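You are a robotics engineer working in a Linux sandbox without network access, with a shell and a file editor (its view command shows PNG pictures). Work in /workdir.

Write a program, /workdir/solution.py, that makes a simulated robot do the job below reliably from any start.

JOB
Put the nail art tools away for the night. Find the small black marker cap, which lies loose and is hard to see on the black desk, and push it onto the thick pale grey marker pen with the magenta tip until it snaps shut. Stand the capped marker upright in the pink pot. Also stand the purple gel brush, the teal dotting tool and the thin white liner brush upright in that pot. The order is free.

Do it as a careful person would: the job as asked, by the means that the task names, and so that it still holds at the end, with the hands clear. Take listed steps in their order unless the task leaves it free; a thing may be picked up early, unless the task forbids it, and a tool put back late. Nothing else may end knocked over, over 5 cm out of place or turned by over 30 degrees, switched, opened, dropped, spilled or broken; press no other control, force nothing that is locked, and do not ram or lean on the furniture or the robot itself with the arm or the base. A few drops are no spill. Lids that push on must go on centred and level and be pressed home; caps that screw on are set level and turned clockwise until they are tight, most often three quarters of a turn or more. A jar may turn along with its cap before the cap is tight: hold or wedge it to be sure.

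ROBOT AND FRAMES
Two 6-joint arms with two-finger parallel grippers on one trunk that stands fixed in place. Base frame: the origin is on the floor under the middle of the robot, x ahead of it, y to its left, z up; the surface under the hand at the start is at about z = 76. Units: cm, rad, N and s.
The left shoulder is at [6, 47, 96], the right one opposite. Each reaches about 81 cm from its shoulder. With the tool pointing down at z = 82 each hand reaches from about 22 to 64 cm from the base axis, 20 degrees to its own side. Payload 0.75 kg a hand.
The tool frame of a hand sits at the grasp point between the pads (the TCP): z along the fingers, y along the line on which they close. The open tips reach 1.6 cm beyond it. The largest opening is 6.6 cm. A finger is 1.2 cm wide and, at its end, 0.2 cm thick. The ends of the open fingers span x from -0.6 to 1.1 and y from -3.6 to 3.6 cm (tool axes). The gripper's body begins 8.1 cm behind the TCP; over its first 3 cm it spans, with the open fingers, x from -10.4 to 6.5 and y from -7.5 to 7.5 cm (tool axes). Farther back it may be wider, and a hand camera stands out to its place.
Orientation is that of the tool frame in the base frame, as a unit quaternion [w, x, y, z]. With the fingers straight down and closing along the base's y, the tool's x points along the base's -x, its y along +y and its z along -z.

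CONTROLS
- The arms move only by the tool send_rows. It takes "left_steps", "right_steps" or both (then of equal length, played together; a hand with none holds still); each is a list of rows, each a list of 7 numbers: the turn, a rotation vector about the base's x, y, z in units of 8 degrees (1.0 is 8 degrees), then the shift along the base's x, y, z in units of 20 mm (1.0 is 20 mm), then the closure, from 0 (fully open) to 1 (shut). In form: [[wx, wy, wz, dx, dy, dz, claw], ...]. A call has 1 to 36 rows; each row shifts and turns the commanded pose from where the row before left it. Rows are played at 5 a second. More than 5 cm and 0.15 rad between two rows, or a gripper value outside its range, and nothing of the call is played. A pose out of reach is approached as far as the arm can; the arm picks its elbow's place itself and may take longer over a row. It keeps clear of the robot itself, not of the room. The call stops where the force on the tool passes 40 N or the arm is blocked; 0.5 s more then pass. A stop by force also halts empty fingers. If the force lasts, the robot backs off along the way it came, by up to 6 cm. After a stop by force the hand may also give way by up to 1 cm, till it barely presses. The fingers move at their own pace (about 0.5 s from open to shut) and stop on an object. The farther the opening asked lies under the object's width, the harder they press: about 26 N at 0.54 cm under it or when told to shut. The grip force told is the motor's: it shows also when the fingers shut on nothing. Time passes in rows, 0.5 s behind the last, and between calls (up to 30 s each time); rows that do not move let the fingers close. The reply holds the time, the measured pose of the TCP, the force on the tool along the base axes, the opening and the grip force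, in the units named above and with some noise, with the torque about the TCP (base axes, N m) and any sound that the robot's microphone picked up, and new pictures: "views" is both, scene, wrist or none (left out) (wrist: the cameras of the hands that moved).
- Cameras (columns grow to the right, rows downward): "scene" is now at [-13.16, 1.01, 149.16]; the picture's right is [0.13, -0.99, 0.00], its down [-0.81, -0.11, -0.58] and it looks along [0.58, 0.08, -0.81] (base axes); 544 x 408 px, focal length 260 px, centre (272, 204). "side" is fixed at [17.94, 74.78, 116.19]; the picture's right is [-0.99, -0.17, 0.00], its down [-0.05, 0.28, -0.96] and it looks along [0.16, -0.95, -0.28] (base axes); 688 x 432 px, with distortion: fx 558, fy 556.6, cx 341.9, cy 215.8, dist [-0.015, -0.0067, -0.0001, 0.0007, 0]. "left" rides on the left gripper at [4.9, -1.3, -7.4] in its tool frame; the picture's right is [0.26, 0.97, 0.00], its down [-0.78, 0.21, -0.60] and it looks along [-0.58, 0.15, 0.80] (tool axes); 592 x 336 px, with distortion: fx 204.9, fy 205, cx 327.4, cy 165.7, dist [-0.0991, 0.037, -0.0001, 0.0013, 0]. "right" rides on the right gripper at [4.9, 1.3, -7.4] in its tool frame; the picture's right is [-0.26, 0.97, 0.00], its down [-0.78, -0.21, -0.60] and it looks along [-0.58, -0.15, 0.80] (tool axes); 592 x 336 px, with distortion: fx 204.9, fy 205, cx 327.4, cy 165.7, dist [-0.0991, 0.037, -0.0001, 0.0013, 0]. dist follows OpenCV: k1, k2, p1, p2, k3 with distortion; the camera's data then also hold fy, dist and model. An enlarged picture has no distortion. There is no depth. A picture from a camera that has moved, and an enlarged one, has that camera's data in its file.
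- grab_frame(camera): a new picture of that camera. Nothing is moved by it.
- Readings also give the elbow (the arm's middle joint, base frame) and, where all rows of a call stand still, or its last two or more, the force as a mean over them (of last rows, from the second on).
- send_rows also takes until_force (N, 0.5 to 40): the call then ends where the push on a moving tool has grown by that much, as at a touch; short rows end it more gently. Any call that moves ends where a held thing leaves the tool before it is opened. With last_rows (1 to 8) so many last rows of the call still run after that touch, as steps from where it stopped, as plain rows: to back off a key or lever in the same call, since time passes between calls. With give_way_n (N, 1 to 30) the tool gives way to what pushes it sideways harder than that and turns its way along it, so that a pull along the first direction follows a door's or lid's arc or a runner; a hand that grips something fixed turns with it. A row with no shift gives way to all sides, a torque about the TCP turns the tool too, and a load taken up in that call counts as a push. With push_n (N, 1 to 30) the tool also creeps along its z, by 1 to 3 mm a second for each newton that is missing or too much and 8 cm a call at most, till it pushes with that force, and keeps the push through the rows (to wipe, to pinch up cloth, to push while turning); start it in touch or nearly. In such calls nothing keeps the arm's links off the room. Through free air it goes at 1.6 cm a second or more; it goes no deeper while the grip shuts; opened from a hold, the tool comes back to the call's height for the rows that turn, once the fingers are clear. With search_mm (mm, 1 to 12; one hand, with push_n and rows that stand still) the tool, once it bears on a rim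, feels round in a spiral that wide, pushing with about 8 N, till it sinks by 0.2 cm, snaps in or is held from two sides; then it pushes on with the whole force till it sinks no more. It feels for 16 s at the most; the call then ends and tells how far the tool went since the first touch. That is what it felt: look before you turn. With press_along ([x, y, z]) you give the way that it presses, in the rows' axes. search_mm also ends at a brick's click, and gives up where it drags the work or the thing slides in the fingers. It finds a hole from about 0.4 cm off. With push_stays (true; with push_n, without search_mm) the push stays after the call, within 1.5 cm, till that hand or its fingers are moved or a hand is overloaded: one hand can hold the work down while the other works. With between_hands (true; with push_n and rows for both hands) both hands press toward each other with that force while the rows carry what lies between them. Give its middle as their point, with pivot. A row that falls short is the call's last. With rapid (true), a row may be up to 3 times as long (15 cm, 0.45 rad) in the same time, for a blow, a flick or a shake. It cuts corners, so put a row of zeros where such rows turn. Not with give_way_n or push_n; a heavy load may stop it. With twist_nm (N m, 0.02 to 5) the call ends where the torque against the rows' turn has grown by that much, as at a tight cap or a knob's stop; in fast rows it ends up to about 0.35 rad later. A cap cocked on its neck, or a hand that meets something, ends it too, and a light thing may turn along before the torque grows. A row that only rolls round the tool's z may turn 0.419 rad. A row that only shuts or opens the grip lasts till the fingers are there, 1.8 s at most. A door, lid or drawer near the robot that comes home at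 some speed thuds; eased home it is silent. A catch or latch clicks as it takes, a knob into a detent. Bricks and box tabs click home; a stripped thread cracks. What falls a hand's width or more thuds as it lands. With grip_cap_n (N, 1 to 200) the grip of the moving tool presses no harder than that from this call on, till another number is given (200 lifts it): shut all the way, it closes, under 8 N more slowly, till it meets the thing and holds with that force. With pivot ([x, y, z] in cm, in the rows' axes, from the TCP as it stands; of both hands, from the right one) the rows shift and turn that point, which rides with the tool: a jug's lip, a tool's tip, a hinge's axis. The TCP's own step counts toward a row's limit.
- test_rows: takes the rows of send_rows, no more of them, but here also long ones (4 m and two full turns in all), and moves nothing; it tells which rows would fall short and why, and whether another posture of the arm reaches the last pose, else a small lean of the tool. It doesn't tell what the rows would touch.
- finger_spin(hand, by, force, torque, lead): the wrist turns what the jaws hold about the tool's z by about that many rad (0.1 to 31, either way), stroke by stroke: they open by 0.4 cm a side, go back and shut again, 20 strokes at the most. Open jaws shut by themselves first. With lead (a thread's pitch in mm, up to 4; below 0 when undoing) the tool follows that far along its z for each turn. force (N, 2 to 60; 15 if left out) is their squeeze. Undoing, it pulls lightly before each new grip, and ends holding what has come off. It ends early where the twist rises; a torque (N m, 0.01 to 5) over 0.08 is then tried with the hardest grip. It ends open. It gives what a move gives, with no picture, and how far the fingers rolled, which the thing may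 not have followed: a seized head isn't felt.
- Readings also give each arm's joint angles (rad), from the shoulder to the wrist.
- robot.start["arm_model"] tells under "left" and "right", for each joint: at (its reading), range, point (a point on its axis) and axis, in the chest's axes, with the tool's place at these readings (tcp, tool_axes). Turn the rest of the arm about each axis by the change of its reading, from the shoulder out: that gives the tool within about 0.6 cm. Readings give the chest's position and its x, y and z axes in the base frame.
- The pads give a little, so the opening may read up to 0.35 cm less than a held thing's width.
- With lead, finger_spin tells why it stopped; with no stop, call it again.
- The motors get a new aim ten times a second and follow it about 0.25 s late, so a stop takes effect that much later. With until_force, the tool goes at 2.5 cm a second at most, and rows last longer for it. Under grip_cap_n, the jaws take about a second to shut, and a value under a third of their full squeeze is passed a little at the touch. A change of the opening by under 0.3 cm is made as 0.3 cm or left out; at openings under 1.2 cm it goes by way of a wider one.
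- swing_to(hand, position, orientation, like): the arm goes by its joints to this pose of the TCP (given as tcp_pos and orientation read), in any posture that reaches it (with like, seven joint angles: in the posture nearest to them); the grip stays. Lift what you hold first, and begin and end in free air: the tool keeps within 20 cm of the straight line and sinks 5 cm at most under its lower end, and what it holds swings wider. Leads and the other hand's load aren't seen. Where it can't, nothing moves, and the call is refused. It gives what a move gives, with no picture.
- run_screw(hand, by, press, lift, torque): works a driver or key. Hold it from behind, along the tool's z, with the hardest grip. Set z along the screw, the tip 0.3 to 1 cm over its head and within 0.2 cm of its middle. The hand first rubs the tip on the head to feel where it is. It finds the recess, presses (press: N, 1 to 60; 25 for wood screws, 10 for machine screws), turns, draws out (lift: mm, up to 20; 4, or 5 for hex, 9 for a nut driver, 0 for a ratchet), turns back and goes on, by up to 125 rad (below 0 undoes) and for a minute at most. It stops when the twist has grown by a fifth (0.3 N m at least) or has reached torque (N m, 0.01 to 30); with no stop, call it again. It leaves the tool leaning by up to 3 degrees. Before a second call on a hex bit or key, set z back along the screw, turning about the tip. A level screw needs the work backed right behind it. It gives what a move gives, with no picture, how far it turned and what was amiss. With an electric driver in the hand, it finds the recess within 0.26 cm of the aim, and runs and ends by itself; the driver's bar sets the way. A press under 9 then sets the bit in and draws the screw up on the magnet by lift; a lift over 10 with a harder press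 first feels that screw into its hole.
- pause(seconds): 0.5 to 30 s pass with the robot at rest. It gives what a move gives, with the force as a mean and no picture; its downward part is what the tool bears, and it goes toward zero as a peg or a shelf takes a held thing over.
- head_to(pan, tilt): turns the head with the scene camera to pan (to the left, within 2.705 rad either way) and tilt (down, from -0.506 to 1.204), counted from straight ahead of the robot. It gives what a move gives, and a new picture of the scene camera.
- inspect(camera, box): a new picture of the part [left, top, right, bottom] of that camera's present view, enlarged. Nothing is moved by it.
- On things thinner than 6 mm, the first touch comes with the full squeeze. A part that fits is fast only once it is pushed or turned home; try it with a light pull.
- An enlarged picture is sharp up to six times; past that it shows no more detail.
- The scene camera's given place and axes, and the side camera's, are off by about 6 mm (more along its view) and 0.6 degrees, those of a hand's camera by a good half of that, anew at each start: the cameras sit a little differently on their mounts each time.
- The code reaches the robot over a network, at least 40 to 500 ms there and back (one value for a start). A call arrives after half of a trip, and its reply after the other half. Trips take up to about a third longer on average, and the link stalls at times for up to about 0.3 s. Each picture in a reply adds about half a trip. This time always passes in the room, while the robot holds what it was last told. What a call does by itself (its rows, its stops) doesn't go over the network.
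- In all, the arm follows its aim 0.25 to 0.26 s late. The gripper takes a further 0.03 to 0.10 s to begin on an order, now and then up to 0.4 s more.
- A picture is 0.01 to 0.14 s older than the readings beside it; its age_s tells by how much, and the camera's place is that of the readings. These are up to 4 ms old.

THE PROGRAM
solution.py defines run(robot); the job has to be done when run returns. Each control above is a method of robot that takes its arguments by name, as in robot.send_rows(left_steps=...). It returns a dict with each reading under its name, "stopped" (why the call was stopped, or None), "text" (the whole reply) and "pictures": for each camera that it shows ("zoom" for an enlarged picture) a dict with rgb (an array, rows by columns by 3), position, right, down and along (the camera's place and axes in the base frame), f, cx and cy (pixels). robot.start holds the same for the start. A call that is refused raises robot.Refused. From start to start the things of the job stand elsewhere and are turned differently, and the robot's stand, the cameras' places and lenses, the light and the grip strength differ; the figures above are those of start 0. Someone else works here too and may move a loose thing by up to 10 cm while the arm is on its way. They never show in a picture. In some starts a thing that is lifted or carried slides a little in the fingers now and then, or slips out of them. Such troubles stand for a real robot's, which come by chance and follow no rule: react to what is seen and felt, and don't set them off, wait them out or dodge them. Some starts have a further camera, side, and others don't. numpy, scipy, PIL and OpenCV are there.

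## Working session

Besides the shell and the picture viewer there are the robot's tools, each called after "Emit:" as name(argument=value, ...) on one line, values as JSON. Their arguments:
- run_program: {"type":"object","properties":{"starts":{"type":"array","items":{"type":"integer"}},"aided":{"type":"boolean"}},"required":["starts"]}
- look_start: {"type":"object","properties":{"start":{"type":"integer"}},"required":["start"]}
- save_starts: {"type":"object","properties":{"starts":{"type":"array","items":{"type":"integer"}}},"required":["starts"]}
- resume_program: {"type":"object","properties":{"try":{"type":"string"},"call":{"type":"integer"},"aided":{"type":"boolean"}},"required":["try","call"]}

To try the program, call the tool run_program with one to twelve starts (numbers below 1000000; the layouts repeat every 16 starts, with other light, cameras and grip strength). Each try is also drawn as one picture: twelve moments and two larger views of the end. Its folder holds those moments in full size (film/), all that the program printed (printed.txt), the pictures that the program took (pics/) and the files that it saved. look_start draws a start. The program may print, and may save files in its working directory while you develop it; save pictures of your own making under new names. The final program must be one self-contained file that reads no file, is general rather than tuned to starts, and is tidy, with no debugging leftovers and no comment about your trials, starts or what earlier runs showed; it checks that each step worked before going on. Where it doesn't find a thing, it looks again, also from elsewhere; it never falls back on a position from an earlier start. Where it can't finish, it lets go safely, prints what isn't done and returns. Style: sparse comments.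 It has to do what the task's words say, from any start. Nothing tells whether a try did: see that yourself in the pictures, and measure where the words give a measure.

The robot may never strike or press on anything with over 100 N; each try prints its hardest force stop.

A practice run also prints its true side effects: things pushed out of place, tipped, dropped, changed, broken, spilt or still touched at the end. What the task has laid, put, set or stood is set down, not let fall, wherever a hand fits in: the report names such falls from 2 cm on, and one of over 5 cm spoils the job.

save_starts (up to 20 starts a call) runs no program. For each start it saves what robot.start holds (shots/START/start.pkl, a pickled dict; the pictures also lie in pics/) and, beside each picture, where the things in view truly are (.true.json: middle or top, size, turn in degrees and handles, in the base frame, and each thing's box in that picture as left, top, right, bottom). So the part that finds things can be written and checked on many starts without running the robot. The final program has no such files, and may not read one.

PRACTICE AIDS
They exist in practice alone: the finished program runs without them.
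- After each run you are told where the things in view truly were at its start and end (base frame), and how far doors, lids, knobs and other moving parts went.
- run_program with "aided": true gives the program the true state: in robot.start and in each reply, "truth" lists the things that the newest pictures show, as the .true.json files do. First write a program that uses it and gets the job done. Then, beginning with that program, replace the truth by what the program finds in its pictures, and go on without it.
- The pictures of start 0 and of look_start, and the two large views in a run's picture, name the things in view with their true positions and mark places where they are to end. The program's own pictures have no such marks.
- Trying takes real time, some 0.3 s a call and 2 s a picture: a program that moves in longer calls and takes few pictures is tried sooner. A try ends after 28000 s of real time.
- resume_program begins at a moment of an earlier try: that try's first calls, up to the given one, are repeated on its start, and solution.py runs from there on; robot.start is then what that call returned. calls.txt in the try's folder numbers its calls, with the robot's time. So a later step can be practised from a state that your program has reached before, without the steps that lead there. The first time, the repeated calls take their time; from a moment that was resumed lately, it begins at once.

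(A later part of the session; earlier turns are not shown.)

```bash
cd /workdir && cat dev/p2_vision.py
```

```text
# ---------------------------------------------------------------- things

class Thing:
    """A solid of revolution: radius over the distance from its base, and where it was last seen."""

    def __init__(self, name, colour, profile, length=None, tip=None):
        self.name, self.colour, self.tip = name, colour, tip
        self.profile = np.array(profile, float)
        self.body = self.profile[-1, 0]
        self.length = length or self.body
        self.radius = self.profile[:, 1].max()
        self.is_rod = self.length > 10
        self.base = self.axis = None
        self.state = 'lost'

    @property
    def pose(self):
        return self.base, self.axis

    @pose.setter
    def pose(self, pose):
        self.base, self.axis = pose

    def at(self, s):
        return self.base + np.multiply.outer(s, self.axis)

    def beads(self, pose=None):
        """Spheres (x, y, z, radius) that stand for it where clearances are reckoned."""
        base, axis = pose or self.pose
        if self.radius > 2:
            ring = heading(np.arange(20) * np.pi / 10) * (self.radius - 0.2)
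            points = np.concatenate([base + ring + Z * h for h in span(0.3, self.length - 0.25, 1.2)])
            return np.c_[points, np.full(len(points), 0.25)]
        s = span(0.3, self.length - 0.2, 0.6)
        return np.c_[base + np.outer(s, axis), np.interp(s, *self.profile.T, right=0.6 if self.tip == 'black' else 0.3)]

    def lying(self, x):
        """Poses on the desk from the middle's x, y and the heading."""
        axis = heading(x[..., 2])
        return x * [1, 1, 0] + Z * (DESK + self.radius) - axis * self.body / 2, axis

    def standing(self, x):
        base = x[..., :1] * X + x[..., 1:2] * Y + Z * DESK
        return base, base * 0 + Z

    def on_desk(self):
        """The way it rests on the desk, and the numbers that say where."""
        if abs(self.axis[2]) > 0.7:
            return self.standing, self.base[:2]
        return self.lying, np.r_[self.at(self.body / 2)[:2], bearing(self.axis)]


def make_things():
    handle = [(0, 0.2), (1.2, 0.4), (10.5, 0.4)]
    return {thing.name: thing for thing in (
        Thing('marker', 'white', [(0, 0.38), (0.3, 0.56), (10.1, 0.58)], 11.8, 'magenta'),
        Thing('gel brush', 'purple', handle, 14.2, 'tan'),
        Thing('dotting tool', 'teal', handle, 14.5),
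        Thing('liner brush', 'white', handle, 14.6, 'tan'),
        Thing('cap', 'black', [(0, 0.61), (0.8, 0.61), (1.65, 0.47), (2.2, 0.3)]),
        Thing('pot', 'pink', [(0, 3.05), (7.5, 3.3)]))}


POT_FLOOR, POT_MOUTH = 0.5, 2.9
NECK, CAP_MOUTH = 0.46, 0.58
FULL_OPENING = 6.6
FINGERTIP = np.array([0.36, 0, 1.6])
FINGERTIP_HALF_WIDTH = 0.51
GRIPPER_BODY = [[(-2.2, 2.2), (-7.7, 7.7), (-10.5, -7.6)], [(-3.6, 3.6), (-4.5, 4.5), (-10.5, -7.6)],
                [(-11.6, -3), (-2.5, 2.5), (-15.2, -9.8)], [(-3.8, 3), (-3, 3), (-23, -10)],
                [(2, 6.7), (-3.2, 3.2), (-11, -9)], [(2, 6.7), (-3.2, 3.2), (-9, -7.2)]]


def finger_section(side, opening, z):
    depth = FINGERTIP[2] - z
    xs = FINGERTIP[0] - FINGERTIP_HALF_WIDTH - 0.4 * min(depth, 6.5), FINGERTIP[0] + FINGERTIP_HALF_WIDTH + 0.235 * depth
    ys = opening / 2 + 0.078 * depth, opening / 2 + 0.19 + 0.47 * min(depth, 6.5)
    return grid(xs, side * np.array(ys), [z])


@functools.cache
def hand_shape(opening):
    """The gripper as convex parts of eight corners each in the tool frame: ten of the fingers, then the body."""
    levels = (1.6, 0.6, -0.6, -2.2, -4.6, -7.6)
    fingers = [np.r_[finger_section(side, opening, a), finger_section(side, opening, b)]
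               for a, b in zip(levels, levels[1:]) for side in (-1, 1)]
    return np.array(fingers + [grid(*box) for box in GRIPPER_BODY])


# ---------------------------------------------------------------- pictures

HUES = {'purple': (283, 24, 0.42), 'teal': (183, 32, 0.45), 'tan': (32, 18, 0.45), 'pink': (338, 36, 0.17)}


class View:
    """An undistorted picture, placed by the present calibration of the camera that took it."""

    def __init__(self, picture, camera, blocks=(), pot=None):
        self.rgb = picture['rgb'].astype(np.float32) * camera.balance
        self.f, self.centre, self.drift = picture['f'], np.array([picture['cx'], picture['cy']]), np.zeros(2)
        self.camera, self.reading, self.pot, self.maps = camera, camera.reading(picture), pot, {}
        self.place()
        self.depth = np.full(self.rgb.shape[:2], 1e3, np.float32)
        for corners in sorted(blocks, key=lambda corners: -norm(corners.mean(0) - self.eye)):
            if ((corners - self.eye) @ self.axes[:, 2]).min() > 1:
                distance = norm(corners.mean(0) - self.eye)
                hull = cv2.convexHull(self.project(corners).astype(np.int32))
                cv2.fillConvexPoly(self.depth, hull, distance)
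                cv2.polylines(self.depth, [hull], True, distance, int(2 * self.f * camera.doubt / distance) + 1)

    def place(self):
        self.eye, self.axes = self.camera.placed(self.reading)

    def project(self, points):
        local = (points - self.eye) @ self.axes
        return self.centre + self.f * (local[..., :2] / np.maximum(local[..., 2:], 0.5) + self.drift)

    def scale(self, point):
        """Pixels to the centimetre at a point."""
        return self.f / max((point - self.eye) @ self.axes[:, 2], 0.5)

    def signal(self, colour):
        """A map that is higher on things of this colour than around them."""
        if colour not in self.maps:
            rgb = cv2.GaussianBlur(self.rgb, (0, 0), 0.8)
            high, low = rgb.max(2), rgb.min(2)
            if colour == 'black':
                value = -2.5 * np.log(ndimage.grey_opening(rgb.mean(2), 5) + 8)
            elif colour in ('white', 'rim'):
                value = np.log(np.maximum(2 * low - high, 0) + 25)
            elif colour == 'magenta':
                red, green, blue = np.moveaxis(rgb, 2, 0)
                excess = red - green - 1.5 * np.maximum(blue - red, 0) - np.maximum(green - blue, 0)
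                value = np.clip(2.2 * excess / (red + 12), 0, 1)
            else:
                hue, width, saturation = HUES[colour]
                off = (cv2.cvtColor(rgb, cv2.COLOR_RGB2HSV)[..., 0] - hue + 180) % 360 - 180
                value = np.minimum((high - low) / (high + 45) / saturation, 1) * np.clip(2 - 1.5 * abs(off) / width, 0, 1)
                value *= np.clip((high - 25) / 45, 0, 1)
            self.maps[colour] = value.astype(np.float32)
        return self.maps[colour]

    def sample(self, colour, pixels):
        return ndimage.map_coordinates(self.signal(colour), np.moveaxis(pixels[..., ::-1] - 0.5, -1, 0), order=1, mode='nearest')

    def value(self, colour, points):
        return self.sample(colour, self.project(points))

    def shows(self, points, colour=None):
        """Which points are in the picture and not behind a hand or the pot. Black is lost in front of a hand too."""
        ray = points - self.eye
        at = np.moveaxis(self.project(points)[..., ::-1] - 0.5, -1, 0)
        seen = ndimage.map_coordinates(self.depth, at, order=0) > (500 if colour == 'black' else norm(ray))
        if self.pot is not None and colour not in ('pink', 'rim'):
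            flat, offset = ray[..., :2], (self.pot.base - self.eye)[:2]
            square = dot(flat, flat) + 1e-9
            middle = flat @ offset / square
            half = middle ** 2 - (offset @ offset - self.pot.radius ** 2) / square
            for t in (middle - np.sqrt(abs(half)), middle + np.sqrt(abs(half))):
                seen &= (half < 0) | (t < 0) | (t > 1) | (self.eye[2] + t * ray[..., 2] > DESK + self.pot.length)
        return seen


def white_balance(rgb):
    """Gains that make the mostly grey room of a wide picture neutral."""
    rgb = cv2.blur(rgb.astype(np.float32), (5, 5)).reshape(-1, 3)
    rgb = rgb[(rgb.mean(1) > 25) & (rgb.max(1) < 235)]
    if len(rgb) < 500:
        return np.ones(3, np.float32)
    return np.clip(1 / np.median(rgb / rgb.mean(1, keepdims=True), 0), 0.75, 1.3).astype(np.float32)


# ---------------------------------------------------------------- finding things

def rod_score(view, rod, base, axis):
    """How well each pose puts the rod on a bar of its colour and width, with the right tip: (sum, weight)."""
    base, axis = base[:, None], axis[:, None]
    side = unit(np.cross(axis, base + axis * 5 - view.eye))
    slack = 0.15 * (axis[..., 2:] > 0.7)

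    def value(colour, s, across=0.0):
        return view.value(colour, base + axis * np.array(s)[:, None] + side * across)

    def bar(colour, s, inner, outer):
        inner, outer = np.maximum(inner - slack, 0), outer + slack
        inside = np.minimum(value(colour, s, inner), value(colour, s, -inner))
        return inside - np.maximum(value(colour, s, outer), value(colour, s, -outer))

    r, end = rod.radius, rod.body
    along = list(np.linspace(1.2, end - 0.5, 9))
    parts = [(along, bar(rod.colour, along, r - 0.2, r + 0.22)),
             ([-0.3], value(rod.colour, [0.4]) - value(rod.colour, [-0.45]))]
    if rod.name != 'marker':
        parts.append(([end + 0.9, end + 1.9], 1.5 * bar('white', [end + 0.9, end + 1.9], 0.05, 0.55)))
        if rod.colour != 'white':
            parts.append(([end + 0.3], value(rod.colour, [end - 0.5]) - value(rod.colour, [end + 0.5])))
        if rod.tip:
            parts.append(([13.5, 13.9], 2 * bar(rod.tip, [13.5, 13.9], 0, 0.5)))
    elif rod.tip == 'magenta':
        neck = end + np.linspace(0.3, 0.9, 5)
        parts.append((neck, 1.5 * bar(rod.tip, neck, 0.1, 0.8)))
    else:
        parts.append(([end + 0.3], value('white', [end - 0.5]) - value('white', [end + 0.5])))
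        parts.append(([end + 0.8, end + 1.5], bar('black', [end + 0.8, end + 1.5], 0.2, 0.8)))
    stations = np.concatenate([s for s, _ in parts])
    seen = view.shows(base + axis * stations[:, None])
    scores = np.clip(np.concatenate([v for _, v in parts], 1), -0.2, 0.55) / 0.55
    return (scores * seen).sum(1), seen.sum(1)


def blob_score(view, thing, base, axis):
    """How well each pose puts the outline of a squat thing on an edge of its colour: (sum, weight).

    The flat top of the standing cap is as light as the desk, so there the outline follows its near rim.
    """
    s, r = thing.profile.T
    step = max(0.09, 1.6 / view.scale(base[0])) * (2 if thing.radius > 2 else 1)
    sight = unit(base - view.eye)[:, None]
    side = unit(np.cross(axis[:, None], sight) + 1e-6)
    rise = np.cross(sight, side)
    slant, depth = dot(axis[:, None], rise)[..., None], dot(axis[:, None], sight)[..., None]
    u, v = heading(np.r_[np.arange(16) * np.pi / 8, 0, 0, 0, np.pi, np.pi, np.pi]).T[:2, None, :, None]
    width = np.hypot(u, v * depth) + 1e-6
    ring = (s * slant * v + r * width).argmax(2)[..., None]
    level = s[ring]
    level[:, 16:, 0] = np.tile([0.25, 0.45, 0.7], 2) * thing.body
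    radius = np.interp(level, s, r)
    notch = np.where((thing.name == 'cap') & (level == thing.body) & (axis[:, None, 2:] > 0.7), -1, 1)
    edge = base[:, None] + level * axis[:, None] + radius * notch * (u * side + v * depth ** 2 * rise) / width
    out = (u * side + v * rise) * step
    inner = view.value(thing.colour, edge - out)
    if thing.name == 'cap':
        core = base[:, None] + axis[:, None] * thing.body * np.array([[0.25], [0.45], [0.65]])
        inner = np.minimum(inner, view.value(thing.colour, core).min(1, keepdims=True) + 0.15)
    seen = view.shows(edge + out, thing.colour)
    scores = np.clip(inner - view.value(thing.colour, edge + out), -0.3, 0.4) / 0.4
    return (scores * seen).sum(1), seen.sum(1)


def evidence(thing, views, poses):
    base, axis = np.broadcast_arrays(*(np.atleast_2d(p) for p in poses))
    scorer = rod_score if thing.is_rod else blob_score
    return np.sum([scorer(view, thing, base, axis) for view in views], 0)


def match(thing, views, poses):
    """Score of each pose, 1 at best; poses that are mostly hidden score low."""
    total, weight = evidence(thing, views, poses)
    return total / np.maximum(weight + len(views) ** 0.5, (9 if thing.is_rod else 17) * len(views) ** 0.5)


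def missing(thing, views):
    """Whether the views show a thing's place, and show that it is not there."""
    total, weight = evidence(thing, views, thing.pose)[:, 0]
    return weight > 6 and total < 0.35 * weight


def climb(score, start, spread, rounds=6, count=90):
    """Random search with a shrinking spread for the best score near a start."""
    rng = np.random.default_rng(0)
    best, spread = np.array(start, float), np.array(spread, float)
    for k in range(rounds):
        trials = best + rng.normal(size=(count, len(best))) * spread * 0.62 ** k
        trials[0] = best
        scores = score(trials)
        best = trials[scores.argmax()]
    return best, scores.max()


def search(thing, views, family, trials, spread, keep=4, penalty=lambda x: 0):
    """The best distinct poses of a family, as (score, numbers), the best first."""
    def score(x):
        return match(thing, views, family(x)) - penalty(x)

    if not len(trials):
        return []
    scores = np.concatenate([score(part) for part in np.array_split(trials, len(trials) // 4000 + 1)])
    found = []
    for _ in range(keep):
        start = trials[scores.argmax()]
        x, value = climb(score, start, spread)
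        found.append((value, x))
        scores[norm((trials - start) / spread) < 6] = -9
    return sorted(found, key=lambda item: -item[0])


def desk_trials(thing, views, centre, reach, lying):
    """Poses worth trying on the desk around a centre: those at the spots that look most like the thing."""
    step = 0.2 if thing.length < 3 else 0.3
    around = thing.radius * 1.3 + 0.6
    xs, ys = (span(max(c - reach, low) - around, min(c + reach, high) + around, step) for c, (low, high) in zip(centre, DESK_AREA))
    points = grid(xs, ys, [DESK + (thing.radius if lying else thing.body * 0.35)])
    ring = (heading(np.arange(12) * np.pi / 6)[:, :2] * around / step).round().astype(int)
    total, count = 0, 0.5
    for view in views:
        seen = view.shows(points, thing.colour).reshape(len(xs), -1)
        value = ndimage.uniform_filter(view.value(thing.colour, points).reshape(seen.shape), 3 if step < 0.3 else 1)
        rises = [np.clip(value - np.roll(value, shift, (0, 1)), -0.5, 0.4) * np.roll(seen, shift, (0, 1)) for shift in ring]
        total, count = total + np.mean(rises, 0) * seen, count + seen
    rim = ring.max()
    contrast = np.pad((total / count)[rim:-rim, rim:-rim], rim)
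    contrast = (contrast * (ndimage.maximum_filter(contrast, 3) - contrast < 0.04)).ravel()
    best = np.argsort(-contrast)[:400]
    points = points[best[contrast[best] > 0.03], :2]
    if not lying:
        return points
    angles = np.arange(0, 2 * np.pi, np.pi / (45 if thing.is_rod else 8))
    return np.c_[np.repeat(points, len(angles), 0), np.tile(angles, len(points))]


# ---------------------------------------------------------------- measuring things

def outline(view, thing, pose, count=44):
    """Points on the silhouette as (distance along the axis, offset from it), and their image normals."""
    base, axis = pose
    spokes = heading(np.arange(32) * np.pi / 16) @ frame(axis, view.eye - base + 1e-4).T
    s = np.repeat(thing.profile[:, 0], 32)
    offsets = np.concatenate([spokes * r for r in thing.profile[:, 1]])
    pixels = view.project(base + np.outer(s, axis) + offsets)
    hull = cv2.convexHull(pixels.astype(np.float32), returnPoints=False)[:, 0]
    after = np.roll(hull, -1)
    sides = pixels[after] - pixels[hull]
    weights = norm(sides) + 0.25 * norm(sides).mean()
    run = (np.arange(count) + 0.5) / count * weights.sum()
    k = np.searchsorted(np.cumsum(weights), run)
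    t = 1 - (np.cumsum(weights)[k] - run) / weights[k]
    s = s[hull[k]] * (1 - t) + s[after[k]] * t
    offsets = offsets[hull[k]] * (1 - t[:, None]) + offsets[after[k]] * t[:, None]
    normals = unit(sides[k, ::-1] * [1, -1])
    return s, offsets, normals * np.sign(dot(normals, pixels[hull[k]] - pixels[hull].mean(0)))[:, None]


def find_edges(view, colour, pixels, normals, reach):
    """Where the signal falls most along each normal, and which of these edges are clear."""
    steps = np.arange(-np.ceil(reach) - 3, np.ceil(reach) + 3.1, 0.5)
    lines = pixels[:, None] + steps[:, None] * normals[:, None]
    along = normals[:, None, ::-1] * [1, -1]
    profile = np.mean([view.sample(colour, lines + along * d) for d in (-1.5, 0, 1.5)], 0)
    fall = -ndimage.gaussian_filter1d(profile, 2, axis=1, order=1, mode='nearest') * 7
    k = (fall * (1 - 0.4 * (steps / steps[-1]) ** 2))[:, 4:-4].argmax(1) + 4
    rows = np.arange(len(k))
    before, peak, after = fall[rows, k - 1], fall[rows, k], fall[rows, k + 1]
    shift = steps[k] + 0.5 * np.clip((after - before) / np.maximum(4 * peak - 2 * before - 2 * after, 1e-6), -1, 1)
    return pixels + shift[:, None] * normals, (peak > 0.12) & (k > 4) & (k < len(steps) - 5)


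def near_arc(view, centre, axis, radius, angles):
    """Offsets along the near side of a circle around an axis, and their image normals, which point along the axis."""
    facing, side, _ = frame(axis, view.eye - centre).T
    offsets = (np.outer(np.cos(angles), facing) + np.outer(np.sin(angles), side)) * radius
    normals = unit(np.gradient(view.project(centre + offsets), axis=0)[:, ::-1] * [1, -1])
    return offsets, normals * np.sign(normals @ (view.project(centre + axis * 0.1) - view.project(centre)))[:, None]


def flanks(view, centre, axis, radii):
    """Offsets to both sides of an axis for each radius, and their image normals."""
    side, middle = frame(axis, view.eye - centre)[:, 1], view.project(centre)
    across = unit(view.project(centre + axis * 0.1) - middle)[::-1] * [1, -1]
    across *= np.sign(across @ (view.project(centre + side * 0.1) - middle))
    return np.outer(np.kron(radii, [1, -1]), side), np.outer([1, -1] * len(radii), across)


def body_lines(view, thing, pose):
    """Where a thing has edges, as groups of (colour, distances along its axis, offsets from it, outward normals)."""
    base, axis = pose
    s, offsets, normals = outline(view, thing, pose)
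    top = s > thing.body - 1e-3
    if thing.name == 'pot':
        return [(colour, s[part], offsets[part], normals[part]) for colour, part in (('pink', ~top), ('rim', top)) if part.any()]
    if thing.name == 'cap':
        if axis[2] > 0.7 and view.eye[2] > base[2] + thing.body:
            offsets[top] *= -1
        return [(thing.colour, s, offsets, normals)]
    keep, seam, fan = s < thing.body - 0.15, base + axis * thing.body, span(-0.45, 0.45, 0.3)
    lines = [(thing.colour, s[keep], offsets[keep], normals[keep])]
    if thing.tip == 'magenta':
        offsets, normals = near_arc(view, seam, axis, thing.radius if (view.eye - seam) @ axis < 0 else NECK, fan)
        lines += [('magenta', np.full(4, thing.body), offsets, -normals),
                  ('magenta', thing.body + np.repeat([0.35, 0.6, 1.5], 2), *flanks(view, seam, axis, [NECK, NECK, 0.09]))]
    elif thing.colour != 'white' or thing.tip == 'black':
        lines += [(thing.colour, np.full(4, thing.body), *near_arc(view, seam, axis, thing.radius, fan))]
    return lines


def neck_lines(view, marker, pose):
    """The foot and the flanks of the marker's neck."""
    seam, heights = pose[0] + pose[1] * marker.body, span(0.1, 0.6, 0.1)
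    offsets, normals = near_arc(view, seam, pose[1], NECK, span(-1.4, 1.4, 0.1))
    return [('magenta', np.full(len(offsets), marker.body), offsets, -normals),
            ('magenta', marker.body + np.repeat(heights, 2), *flanks(view, seam, pose[1], np.full(len(heights), NECK)))]


def rim_lines(seat, view, cap, pose):
    """The rim of the cap's mouth where it hides the neck of the marker."""
    offsets, normals = near_arc(view, *pose, CAP_MOUTH, span(-1.2, 1.2, 0.1))
    aside = abs((pose[0] + offsets - seat) @ frame(pose[1], view.eye - pose[0])[:, 1])
    keep = aside <= max(0.33, aside.min())
    return [('magenta', np.zeros(keep.sum()), offsets[keep], normals[keep])]


class Edges:
    """Edges of one thing as measured in one view."""

    def __init__(self, view, thing, pose, reach, lines=body_lines):
        self.view, self.thing = view, thing
        base, axis = pose
        parts = []
        for colour, s, offsets, normals in lines(view, thing, pose):
            points = base + np.outer(s, axis) + offsets
            scale = view.scale(base + axis * (thing.body / 2 if lines is body_lines else s[0]))
            found, clear = find_edges(view, colour, view.project(points), normals, max(reach * scale, 1.5))
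            shown = view.shows(points, colour) & view.shows(points + normals @ view.axes[:, :2].T * 3 / scale, colour)
            parts.append((s, offsets, normals, found, clear & shown, shown))
        s, offsets, normals, found, clear, shown = (np.concatenate(p) for p in zip(*parts))
        self.s, self.offsets, self.normals, self.pixels = s[clear], offsets[clear], normals[clear], found[clear]
        self.noise, self.expected = (0.5 + 0.015 * scale) * (1 if lines is body_lines else 0.55), shown.sum()

    def misfit(self, pose):
        points = pose[0] + np.outer(self.s, pose[1]) + self.offsets
        return dot(self.view.project(points) - self.pixels, self.normals) / self.noise

    def agreeing(self, pose):
        return int((abs(self.misfit(pose)) < 2.5).sum())


def soften(misfit):
    """Residuals whose squares make a cost that all but ignores outliers."""
    return np.sign(misfit) * 1.5 * np.sqrt(np.log1p((misfit / 1.5) ** 2))


def fit(thing, views, family, start, spread, reaches=(0.25, 0.12, 0.07), drifting=()):
    """Refine a pose of a family on the edges in the views: its numbers, and the share of edges that agree.

    The aim of the drifting views is corrected along with it.
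    """
    def numbers(z):
        for view, drift in zip(drifting, z[len(start):].reshape(-1, 2)):
            view.drift = 0.005 * drift
        return start + z[:len(start)] * spread

    z = np.zeros(len(start) + 2 * len(drifting))
    for reach in reaches:
        pose = family(numbers(z))
        edges = [Edges(view, thing, pose, reach) for view in views]

        def residuals(z):
            pose = family(numbers(z))
            return np.concatenate([soften(e.misfit(pose) * min(1, 0.1 / reach)) for e in edges] + [z])

        z = least_squares(residuals, z, max_nfev=20).x
    x = numbers(z)
    return x, sum(e.agreeing(family(x)) for e in edges) / (sum(e.expected for e in edges) + 3)


def mouth_offset(cap, marker, rotation, views):
    """How far the mouth of the held cap is from its seat on the marker, or None where the views don't tell.

    The first view is from the hand that holds the marker, the second from the one, so turned, that holds the cap.
    """
    spread = np.array([0.25, 0.25, 0.2, 0.2, 0.05, 0.2, 0.03, 0.03])

    def poses(z):
        x = z * spread
        views[0].drift = x[6:]
        return shifted(marker.pose, x[:3]), shifted(cap.pose, rotation @ x[3:6])

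    z = np.zeros(len(spread))
    for reach in (0.45, 0.3, 0.2, 0.1, 0.06):
        below, above = poses(z)
        rim = functools.partial(rim_lines, below[0] + below[1] * marker.body)
        pairs = [(Edges(view, marker, below, reach, neck_lines), Edges(view, cap, above, reach, rim)) for view in views]

        def residuals(z):
            both = poses(z)
            return np.concatenate([soften(e.misfit(pose) * 0.06 / reach) for pair in pairs for e, pose in zip(pair, both)] + [z])

        z = least_squares(residuals, z, max_nfev=20).x
    below, above = poses(z)
    if pairs[1][0].agreeing(below) > 12 and pairs[1][1].agreeing(above) > 4:
        return above[0] - below[0] - below[1] * marker.body


def spot(thing, views, centre, reach, keep=4):
    """Search the desk around a centre for a thing: (score, pose) of the likeliest places, the best first.

    One view cannot tell a standing cap from a lying one, so then it is taken to rest as it did.
    """
    postures, found = [thing.is_rod], []
    if thing.name == 'cap':
        postures = [False, True] if len(views) > 1 or thing.base is None else [thing.axis[2] < 0.7]
    for lying in postures:
        family = thing.lying if lying else thing.standing
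        spread = np.array([0.3, 0.3, 0.5 / thing.length] if lying else [0.15 * thing.radius + 0.1] * 2)
        handicap = 0.06 if lying and not thing.is_rod else 0
        trials = desk_trials(thing, views, centre, reach, lying)
        found += [(score - handicap, family(x)) for score, x in search(thing, views, family, trials, spread, keep)]
    return sorted(found, key=lambda item: -item[0])


def spot_in_pot(rod, pot, views):
    """Search the pot for a rod: (score, pose) of the likeliest ways for it to stand there, the best first."""
    def family(x):
        butt, mouth = (pot.base + x[..., k:k + 2] @ [X, Y] + Z * height for k, height in ((0, POT_FLOOR), (2, pot.length)))
        return butt, unit(mouth - butt)

    def strayed(x):
        if rod.state != 'potted':
            return 0
        butt, mouth = (rod.at(np.array([0, pot.length])) - pot.base)[:, :2]
        return np.minimum(0.2 * norm(x[..., :2] - butt), 0.2) + np.minimum(0.025 * norm(x[..., 2:] - mouth) ** 2, 0.07)

    trials = grid(span(-2.5, 2.5, 0.5), span(-2.5, 2.5, 0.5), np.arange(48) * np.pi / 24)
    trials = trials[norm(trials[:, :2]) < 2.6]
    trials = np.c_[trials[:, :2], heading(trials[:, 2])[:, :2] * (POT_MOUTH - rod.radius)]
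    found = search(rod, views, family, trials, np.array([0.4, 0.4, 0.25, 0.25]), penalty=strayed)
    return [(score + strayed(x), family(x)) for score, x in found]


def measure(thing, views, doubt=0.4):
    """Refine where a thing rests on the desk; tell whether the views bear it out."""
    family, x = thing.on_desk()
    x, share = fit(thing, views, family, x, np.array([doubt, doubt, 0.8 * doubt / thing.length])[:len(x)])
    if share > 0.45:
        thing.pose = family(x)
    return share > 0.45
```

```bash
cd /workdir && cat dev/p7_job.py
```

```text
# ---------------------------------------------------------------- taking and putting down

def pinch(thing, along, rotation, gap=0.0):
    """The tool's pose with the fingertips around a place on a thing and a gap above the desk."""
    position = thing.at(along) - rotation @ (FINGERTIP - 0.25 * Z)
    return position + Z * (gap - tip_height((position, rotation), 2 * thing.radius)), rotation


def tip_height(pose, opening):
    return (pose[0] + hand_shape(round(opening, 1))[:2] @ pose[1].T)[..., 2].min() - DESK


def side_grasp(thing, along, lean, tilt):
    """Across a lying thing, the fingers leaning towards its base and tilted about its axis."""
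    down = turn(thing.axis * tilt) @ (-Z * np.cos(lean) - thing.axis * np.sin(lean))
    return pinch(thing, along, frame(down, thing.axis))


def top_grasp(thing, azimuth, lean):
    """Over a standing thing, the fingers leaning along an azimuth."""
    down = heading(azimuth) * np.sin(lean) - Z * np.cos(lean)
    return pinch(thing, 0.45, frame(down, -heading(azimuth)), 0.1)


def ranked(options):
    return sorted((option for option in options if np.isfinite(option[0])), key=lambda option: option[0])


def best(options, trouble):
    """What follows the cost in the cheapest option."""
    options = ranked(options)
    if not options:
        raise Trouble(trouble)
    return options[0][1:]


def pose_cost(arm, poses, opening, beads, least=0.25):
    cost = max(arm.strain(arm.joints(pose)) for pose in poses)
    return cost + crowding(min(hand_gap(pose, opening, beads) for pose in poses), least) if np.isfinite(cost) else cost


AZIMUTHS = np.arange(36) * np.pi / 18
MAKESHIFT = 30
HOVER = 8.5


class Handler(Scout):
    """Takes things from the desk and puts them back."""

    def grasps(self, arm, thing):
        """Ways for a hand to take a thing, as (cost, function that gives the pose), the best first.

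        Those that cost MAKESHIFT or more are only good for moving it to a better place.
        """
        if thing.axis[2] > 0.7:
            ways = [(2 * (lean - 0.2) ** 2, top_grasp, azimuth, lean) for azimuth in AZIMUTHS[::2] for lean in (0.1, 0.25, 0.4, 0.55)]
        else:
            along, lean = {'marker': (8.2, 0.44), 'cap': (0.5, 0.8)}.get(thing.name, (9.2, 0.38))
            ways = [(8 * tilt ** 2 + 4 * less, side_grasp, along, lean - less, tilt)
                    for less, tilt in grid((0, 0.08, 0.16), span(-0.3, 0.3, 0.05))]
            ways += [(MAKESHIFT + 2 * tilt ** 2 + lean ** 2, side_grasp, along, lean, tilt) for along, lean, tilt
                     in grid((6, 3, 9) if thing.is_rod else [0.5], (0, -0.45, 0.45), span(-0.5, 0.5, 0.25))]
        beads, opening = self.obstacles(skip=[thing]), 2 * thing.radius + 1.4
        ways = [(cost, functools.partial(way, thing, *numbers)) for cost, way, *numbers in ways]
        return ranked((cost + pose_cost(arm, [raised(way(), d) for d in (0, 2.5, 5, 8)], opening, beads, 0), way) for cost, way in ways)

    def take(self, arm, thing, grasp):
        """Pick a thing up from the desk, looking at it twice on the way down."""
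        planned, ends = thing.at(thing.body / 2), np.array([0, thing.length])
        self.grip(arm, FULL_OPENING)
        self.travel(arm, raised(grasp(), 8))
        if not self.locate(thing, [self.look(arm, thing.at(ends), 2.5)], planned, 3) or norm(thing.at(thing.body / 2) - planned) > 2:
            thing.state = 'lost'
            raise Trouble(f'the {thing.name} is not where it was')
        self.grip(arm, 2 * thing.radius + 1.4)
        self.slide(arm, raised(grasp(), 1.6 if thing.is_rod else 2.6), 0.25)
        if not measure(thing, [self.look(arm, thing.at(ends), 1.0)], 0.2):
            thing.state = 'lost'
            raise Trouble(f'the {thing.name} is not under the hand')
        self.slide(arm, grasp(), 0.15, pace=0.6)
        self.grip(arm, 0)
        if arm.opening < 2 * thing.radius - 0.45:
            thing.state = 'lost'
            raise Trouble(f'the fingers missed the {thing.name}')
        base, axis = hold_of(arm.pose(), thing.pose)
        arm.load, arm.hold, thing.state = thing, (base * [1, 0, 1], unit(axis * [1, 0, 1])), 'held'
        self.slide(arm, raised(arm.pose(), 4))

    def onlookers(self, arm, points):
        """Pictures of what a hand is doing, from the other hand and the head."""
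        return [self.look(camera, points, 3.5) for camera in (self.other(arm), self.head)]

    def check_hold(self, arm, onlookers=None):
        """Measure how a rod sits in the fingers; tell how far an end of it has shifted."""
        rod, (position, rotation), ends = arm.load, arm.pose(), np.array([0, arm.load.length])
        before = rod.at(ends)
        onlookers = onlookers or self.onlookers(arm, before)
        views = [self.look(arm, before, 2.5)] + onlookers
        base, axis = arm.hold
        along, across = (FINGERTIP - base) @ axis, np.cross(Y, axis)

        def family(x):
            turned = unit(axis + across * x[..., 3:4] + Y * x[..., 4:5])
            middle = base + axis * (along + x[..., :1]) + across * x[..., 1:2] + Y * x[..., 2:3]
            return position + (middle - turned * along) @ rotation.T, turned @ rotation.T

        spread = np.array([0.5, 0.2, 0.1, 0.1, 0.03])
        trials = grid(span(-2.4, 2.4, 0.4), (-0.4, 0, 0.4), [0], span(-0.6, 0.6, 0.04), [0])
        slid = search(rod, views, family, trials, spread / 2, keep=1)[0][1]
        refine = functools.partial(fit, rod, views, family, spread=spread, reaches=(0.5, 0.25, 0.12, 0.07), drifting=onlookers)
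        rival = refine(slid)[1]
        x, share = refine(np.zeros(5))
        if rival > share + 0.05:
            x, share = refine(slid)
        if share > 0.4:
            rod.pose = family(x)
            arm.note_hold()
        return norm(rod.at(ends) - before).max()

    def let_go(self, arm, state):
        thing, arm.load = arm.load, None
        thing.state = state
        self.grip(arm, 2 * thing.radius + 1.0)
        self.slide(arm, backed(arm.pose(), 6), pace=0.8)

    def put_down(self, arm):
        """Set a hand's load down on a free part of the desk that both hands reach."""
        thing, beads, options = arm.load, self.obstacles(arm), []
        if thing.is_rod:
            self.check_hold(arm)
        for place in grid(span(32, 46, 3.5), span(-12, 12, 4)):
            rests = [(abs(swing) + (not thing.is_rod), thing.lying(np.r_[place, np.pi + swing]), -Z) for swing in (0, -0.5, 0.5)]
            rests += [(0, thing.standing(place), heading(azimuth)) for azimuth in AZIMUTHS[::3] if not thing.is_rod]
            for cost, rest, pointing in rests:
                pose = tool_pose(arm.hold, rest, pointing)
                pose = raised(pose, max(0.05 - tip_height(pose, arm.opening), 0))
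                cost += 0.01 * norm(place - [39, 0]) ** 2 + 5 * crowding(bead_gap(thing.beads(rest), beads) - 0.5)
                options.append((cost + pose_cost(arm, [pose, raised(pose, 4), backed(pose, 6)], 2.4, beads), pose))
        pose, = best(options, f'there is no room to put the {thing.name} down')
        self.travel(arm, raised(pose, 4))
        self.slide(arm, pose, 0.25, pace=0.8)
        self.let_go(arm, 'loose')

    def withdraw(self, arm):
        """Move a hand straight away from what it was working at."""
        pose = arm.pose()
        if arm.load:
            over_pot = norm((arm.load.base - self.pot.base)[:2]) < self.pot.radius + 1
            rise = max(DESK + (self.pot.length + 1.5 if over_pot else 3) - arm.load.base[2], 2.5 * (arm.load is self.cap))
            away = raised(pose, rise)
        else:
            away = backed(pose, np.clip(5 - self.room(arm, arm.q, self.obstacles(arm)), 0, 5))
        if norm(away[0] - pose[0]) > 1 and away[0][2] > pose[0][2] and np.isfinite(arm.strain(arm.joints(away))):
            self.slide(arm, away)

    def clear_hands(self):
        """Empty both hands and park them."""
        for arm in sorted(self.arms, key=lambda arm: (arm.load is not None, arm.load is not self.cap)):
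            self.withdraw(arm)
            if arm.load:
                self.put_down(arm)
            self.park(arm)
            if arm.claw:
                self.grip(arm, FULL_OPENING)

    def bring_nearer(self, thing):
        """Move a thing to where there is more room to work on it."""
        options = [(cost, arm, grasp) for arm in self.arms for cost, grasp in self.grasps(arm, thing)[:1]]
        arm, grasp = best(options, f'the {thing.name} cannot be reached')
        self.take(arm, thing, grasp)
        raise Trouble(f'the {thing.name} has to be moved first')


# ---------------------------------------------------------------- the job

class Job(Handler):
    """Caps the marker and stands the tools in the pot."""

    TRIES = 9
    NECK_TOP, PECKS, HARDEST_PUSH = 1.2, 25, 35

    def stands(self, arm, hold):
        """Places where a hand can stand the marker on the desk, as (cost, foot, pointing), the best first."""
        beads, options = self.obstacles(skip=[self.marker]), []
        for foot in grid(span(30, 46, 4), span(-16, 16, 4), [DESK]):
            cost = crowding(bead_gap(self.marker.beads((foot, Z)), beads) - 1.5) + 0.03 * abs(foot[0] - 40)
            for pointing in heading(AZIMUTHS) if np.isfinite(cost) else ():
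                pose = tool_pose(hold, (foot, Z), pointing)
                options.append((cost + pose_cost(arm, [pose, raised(pose, 4)], 1.2, beads), foot, pointing))
        return ranked(options)

    def presses(self, arm, hold, seat, beads):
        """Ways for a hand to have the cap home on the marker, as (cost, pointing), the best first."""
        poses = [(tool_pose(hold, seat, pointing), pointing) for pointing in heading(AZIMUTHS)]
        return ranked((pose_cost(arm, [shifted(pose, seat[1] * d) for d in (0, 5)], 2.4, beads), pointing) for pose, pointing in poses)

    def plan_capping(self):
        """Plans of which hand takes the marker, how, where it stands it, and how the other hand takes the cap."""
        plans, things = [], self.obstacles(skip=[self.marker, self.cap])
        for holder in self.arms:
            presser = self.other(holder)
            picks = [pick for pick in self.grasps(presser, self.cap)[:6] if pick[0] < MAKESHIFT]
            for grasp_cost, grasp in self.grasps(holder, self.marker)[:1] if picks else ():
                hold = hold_of(grasp(), self.marker.pose)
                grasp_cost += min([5] + [slot[0] / 2 for slot in self.slots(holder, self.marker, hold)[:1]])
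                for stand_cost, foot, pointing in self.stands(holder, hold)[:40] if grasp_cost < MAKESHIFT else ():
                    beads = np.r_[things, holder.beads(tool_pose(hold, (foot, Z), pointing), 1.2), self.marker.beads((foot, Z))[:12]]
                    for pick_cost, pick in picks:
                        press = self.presses(presser, hold_of(pick(), self.cap.pose), (foot + Z * self.marker.body, Z), beads)
                        cost = pose_cost(presser, [raised(pick(), d) for d in (0, 4, 8)], 4, beads, 1) + press[0][0] if press else np.inf
                        plans.append((grasp_cost + stand_cost + pick_cost + cost, holder, grasp, foot, pointing, pick))
        return ranked(plans)

    def stand_marker(self, arm, foot, pointing):
        self.travel(arm, tool_pose(arm.hold, (foot + Z * 3, Z), pointing))
        self.check_hold(arm)
        for _ in range(3):
            pose = tool_pose(arm.hold, (foot - Z * 0.05, Z), pointing)
            if not np.isfinite(pose_cost(arm, [pose], arm.opening, self.obstacles(arm), 0)):
                break
            self.slide(arm, raised(pose, 0.8), 0.3)
            self.slide(arm, pose, 0.2, pace=0.4)
            if self.check_hold(arm) < 0.4:
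                return
        raise Trouble('the marker does not stand straight')

    def sight_seat(self, arm):
        """Where the cap has to go, as the camera of the hand that holds it sees the marker standing on the desk."""
        marker = self.marker

        def family(x):
            return marker.base + x, marker.axis

        view = self.look(arm, marker.at(np.array([7, 13])), 1.2)
        lift = Z * np.clip(DESK - marker.base[2], -0.1, 0.4)
        shift, share = fit(marker, [view], family, lift, [0.2, 0.2, 0.05])
        return marker.at(marker.body) + (shift if share > 0.4 else lift)

    def sight_mouth(self, arm, seat):
        """Where the cap has to go, from the gap between its mouth and the neck as both hands see it."""
        points = self.marker.at(np.array([9.5, 12.5]))
        views = [self.look(camera, points, 1.2) for camera in (self.other(arm), arm)]
        offset = mouth_offset(self.cap, self.marker, arm.pose()[1], views)
        return seat if offset is None else self.cap.base - offset

    def start_cap(self, arm, pointing):
        """Try the cap lightly on the neck until it goes over; return its seat.

        It lands a little short, because the arm gives way outwards as it presses.
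        """
        def above(height, aside=0.0):
            return tool_pose(arm.hold, (seat + aside + axis * height, axis), pointing)

        def over():
            return (self.cap.base - seat) @ axis < self.NECK_TOP - 0.25

        seat, axis, rng = self.marker.at(self.marker.body), self.marker.axis, np.random.default_rng(0)
        short = unit((arm.shoulder - seat) * [1, 1, 0]) * 0.22
        self.slide(arm, above(2.6), 0.2)
        seat = self.sight_seat(arm)
        for count in range(self.PECKS):
            scatter = rng.normal(size=3) * [1, 1, 0] * min(0.006 * count, 0.1)
            self.slide(arm, above(self.NECK_TOP + 0.7, short + scatter), pace=0.4)
            self.slide(arm, above(self.NECK_TOP + 0.3, short + scatter), 0.1, pace=0.4)
            seat = self.sight_mouth(arm, seat)
            way = above(self.NECK_TOP - 0.05, short + scatter), above(self.NECK_TOP - 0.6, scatter)
            self.drive(arm, [arm.joints(pose) for pose in way], free=False, pace=0.2)
            if over():
                seat = self.sight_mouth(arm, seat)
                if over():
                    return seat
        raise Trouble('the cap does not go over the neck')

    def press(self, arm, home):
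        """Push the cap down, harder and harder and keeping it straight, until it snaps; tell whether it did."""
        axis = self.marker.axis
        for _ in range(20):
            height = (arm.pose()[0] - home[0]) @ axis
            if 'snap' in self.heard or arm.force @ axis > self.HARDEST_PUSH or height < -0.6:
                break
            straighten = arm.joints(shifted(home, axis * height)) - arm.q
            if self.command(arm, [arm.aim + arm.push(-3 * axis) + 0.7 * straighten], pace=0.3, rest=2):
                break
        self.drive(arm, [arm.q])
        return 'snap' in self.heard

    def neck_shows(self):
        """Whether either hand's camera sees the magenta neck of the marker."""
        points = self.marker.at(self.marker.body + span(-0.6, 1.8, 0.1))
        views = [self.look(arm, points, 1.2) for arm in self.arms]
        return any(((view.value('magenta', points) > 0.5) & view.shows(points)).sum() > 2 for view in views)

    def cap_marker(self):
        """Stand the marker on the desk with one hand and press the cap on with the other. It stays in the first."""
        marker, cap = self.marker, self.cap
        self.find(cap)
        plans = self.plan_capping()
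        if not plans:
            self.bring_nearer(max(marker, cap, key=lambda thing: norm(thing.at(thing.body / 2) - [39, 0, DESK])))
        _, holder, grasp, foot, pointing, pick = plans[0]
        presser = self.other(holder)
        self.park(presser)
        self.take(holder, marker, grasp)
        self.stand_marker(holder, foot, pointing)
        self.take(presser, cap, pick)
        seat = marker.at(marker.body), marker.axis
        pointing, = best(self.presses(presser, presser.hold, seat, self.obstacles(presser, [marker])), 'the cap cannot be brought to the marker')
        self.travel(presser, shifted(tool_pose(presser.hold, seat, pointing), marker.axis * 5))
        self.heard = ''
        home = tool_pose(presser.hold, (self.start_cap(presser, pointing), marker.axis), pointing)
        snapped = self.press(presser, home)
        if not snapped:
            self.grip(presser, 2.4)
            self.slide(presser, shifted(home, marker.axis * 1.3), 0.15)
            self.grip(presser, 0)
            snapped = self.press(presser, shifted(home, marker.axis * 0.5))
        if not snapped and self.neck_shows():
            raise Trouble('the cap did not snap on')
        bare = marker.tip, marker.length
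        marker.tip, marker.length = 'black', marker.body + cap.length
        self.let_go(presser, 'on')
        if self.neck_shows():
            cap.state, (marker.tip, marker.length) = 'lost', bare
            raise Trouble('the cap is not on the marker')
        self.park(presser)
        return holder

    def slots(self, arm, rod, hold):
        """Ways for a hand to stand a rod in the pot, leaning towards the rim, as (cost, pose), the best first."""
        pot, options = self.pot, []
        potted = [other for other in self.rods if other.state == 'potted']
        beads = self.obstacles(skip=[rod, self.cap] + potted)
        company = np.concatenate([other.beads() for other in potted] + [[[0, 0, 0, 1.0]]])
        for outward in heading(AZIMUTHS[::2]):
            butt = pot.at(POT_FLOOR) + outward * 0.75
            axis = unit(pot.at(pot.length) + outward * (POT_MOUTH - rod.radius - 0.3) - butt)
            own = rod.beads((butt, axis))
            cost = 0.6 * (3 - len(potted)) * (1 - outward[0]) + 2 * np.exp(-bead_gap(own[:8], company) / 0.4) + 3 * np.exp(-bead_gap(own[10:], company))
            for pointing in heading(AZIMUTHS):
                for rise in (0.2, 0.8, 1.4):
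                    pose = tool_pose(hold, (butt + Z * rise, axis), pointing)
                    poses = [pose, raised(pose, 4), raised(pose, HOVER), backed(pose, 6)]
                    effort = pose_cost(arm, poses, 2 * rod.radius + 1.0, beads, 0.55)
                    if np.isfinite(effort):
                        gap = min(hand_gap(pose, 2 * rod.radius + 1.0, company) for pose in poses)
                        options.append((cost + effort + 3 * rise + 4 * np.exp(-gap / 0.6), pose))
                    if np.isfinite(effort) or not np.isfinite(arm.strain(arm.joints(pose))):
                        break
        return ranked(options)

    def fetch(self, rod):
        """Take a rod with the hand that can best stand it in the pot."""
        options = []
        for arm in self.arms:
            for cost, grasp in self.grasps(arm, rod)[:1]:
                options += [(cost + slot[0], arm, grasp) for slot in self.slots(arm, rod, hold_of(grasp(), rod.pose))[:1]]
        if not options:
            self.bring_nearer(rod)
        arm, grasp = best(options, f'the {rod.name} cannot be reached')
        self.park(self.other(arm))
        self.take(arm, rod, grasp)
        return arm

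    def lower_into_pot(self, arm):
        """Bring a rod over the pot and down into it; tell whether both were where they should be."""
        pot, rod = self.pot, arm.load
        pose, = best(self.slots(arm, rod, arm.hold), f'the {arm.name} hand cannot bring the {rod.name} to the pot')
        (butt, axis), pointing, before = arm.carried(pose), pose[1][:, 2], pot.base
        self.travel(arm, raised(pose, HOVER))
        views = self.onlookers(arm, [pot.base, rod.at(rod.length)])
        if max(self.check_hold(arm, views), self.follow_pot(views)) > 0.9:
            return False
        pose = tool_pose(arm.hold, (butt + pot.base - before, axis), pointing)
        self.slide(arm, raised(pose, HOVER), 0.25)
        self.slide(arm, raised(pose, 1.0), 0.25)
        self.slide(arm, pose, 0.25, pace=0.5)
        return self.follow_pot([self.view_of_pot(camera) for camera in (self.other(arm), self.head)]) < 1.5

    def stand_in_pot(self, arm):
        rod = arm.load
        for _ in range(5):
            self.withdraw(arm)
            if self.lower_into_pot(arm):
                break
        else:
            raise Trouble(f'the {rod.name} could not be lined up with the pot')
        self.let_go(arm, 'potted')
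        self.park(arm)
        self.grip(arm, FULL_OPENING)
        views = [self.view_of_pot(camera) for camera in (*self.arms, self.head)]
        self.follow_pot(views)
        for other in self.rods:
            if other.state == 'potted' and other is not rod:
                self.locate_in_pot(other, views)
        if not self.locate_in_pot(rod, views) and not self.look_in_pot(rod):
            if self.locate(rod, [self.survey()]):
                raise Trouble(f'the {rod.name} did not stay in the pot')
            print(f'The {rod.name} was let go inside the pot, but is hidden there.')

    def put_away(self, rod):
        self.find(rod)
        if rod.state != 'potted':
            self.stand_in_pot(self.cap_marker() if rod.tip == 'magenta' else self.fetch(rod))

    def work(self):
        tries = dict.fromkeys(self.rods, 0)
        for _ in range(self.TRIES * len(self.rods)):
            waiting = [rod for rod in self.rods if rod.state != 'potted' and tries[rod] < self.TRIES]
            if not waiting:
                break
            rod = min(waiting, key=lambda rod: tries[rod] // 3)
            tries[rod] += 1
            try:
                if not self.calibrated:
                    self.calibrate()
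                self.clear_hands()
                self.take_stock()
                self.put_away(rod)
            except (Trouble, self.robot.Refused) as trouble:
                print(f'Setback: {trouble}.')

    def finish(self):
        """Let go of everything, move the hands clear and say what is left to do."""
        for _ in range(3):
            with contextlib.suppress(Trouble, self.robot.Refused):
                self.clear_hands()
        left = ['cap the marker'] * (self.cap.state != 'on')
        left += [f'stand the {rod.name} in the pot' for rod in self.rods if rod.state != 'potted']
        print('Not done: ' + ', '.join(left) + '.' if left else 'The marker is capped and all four tools stand in the pot.')


def run(robot):
    job = Job(robot)
    try:
        job.work()
    finally:
        job.finish()
```

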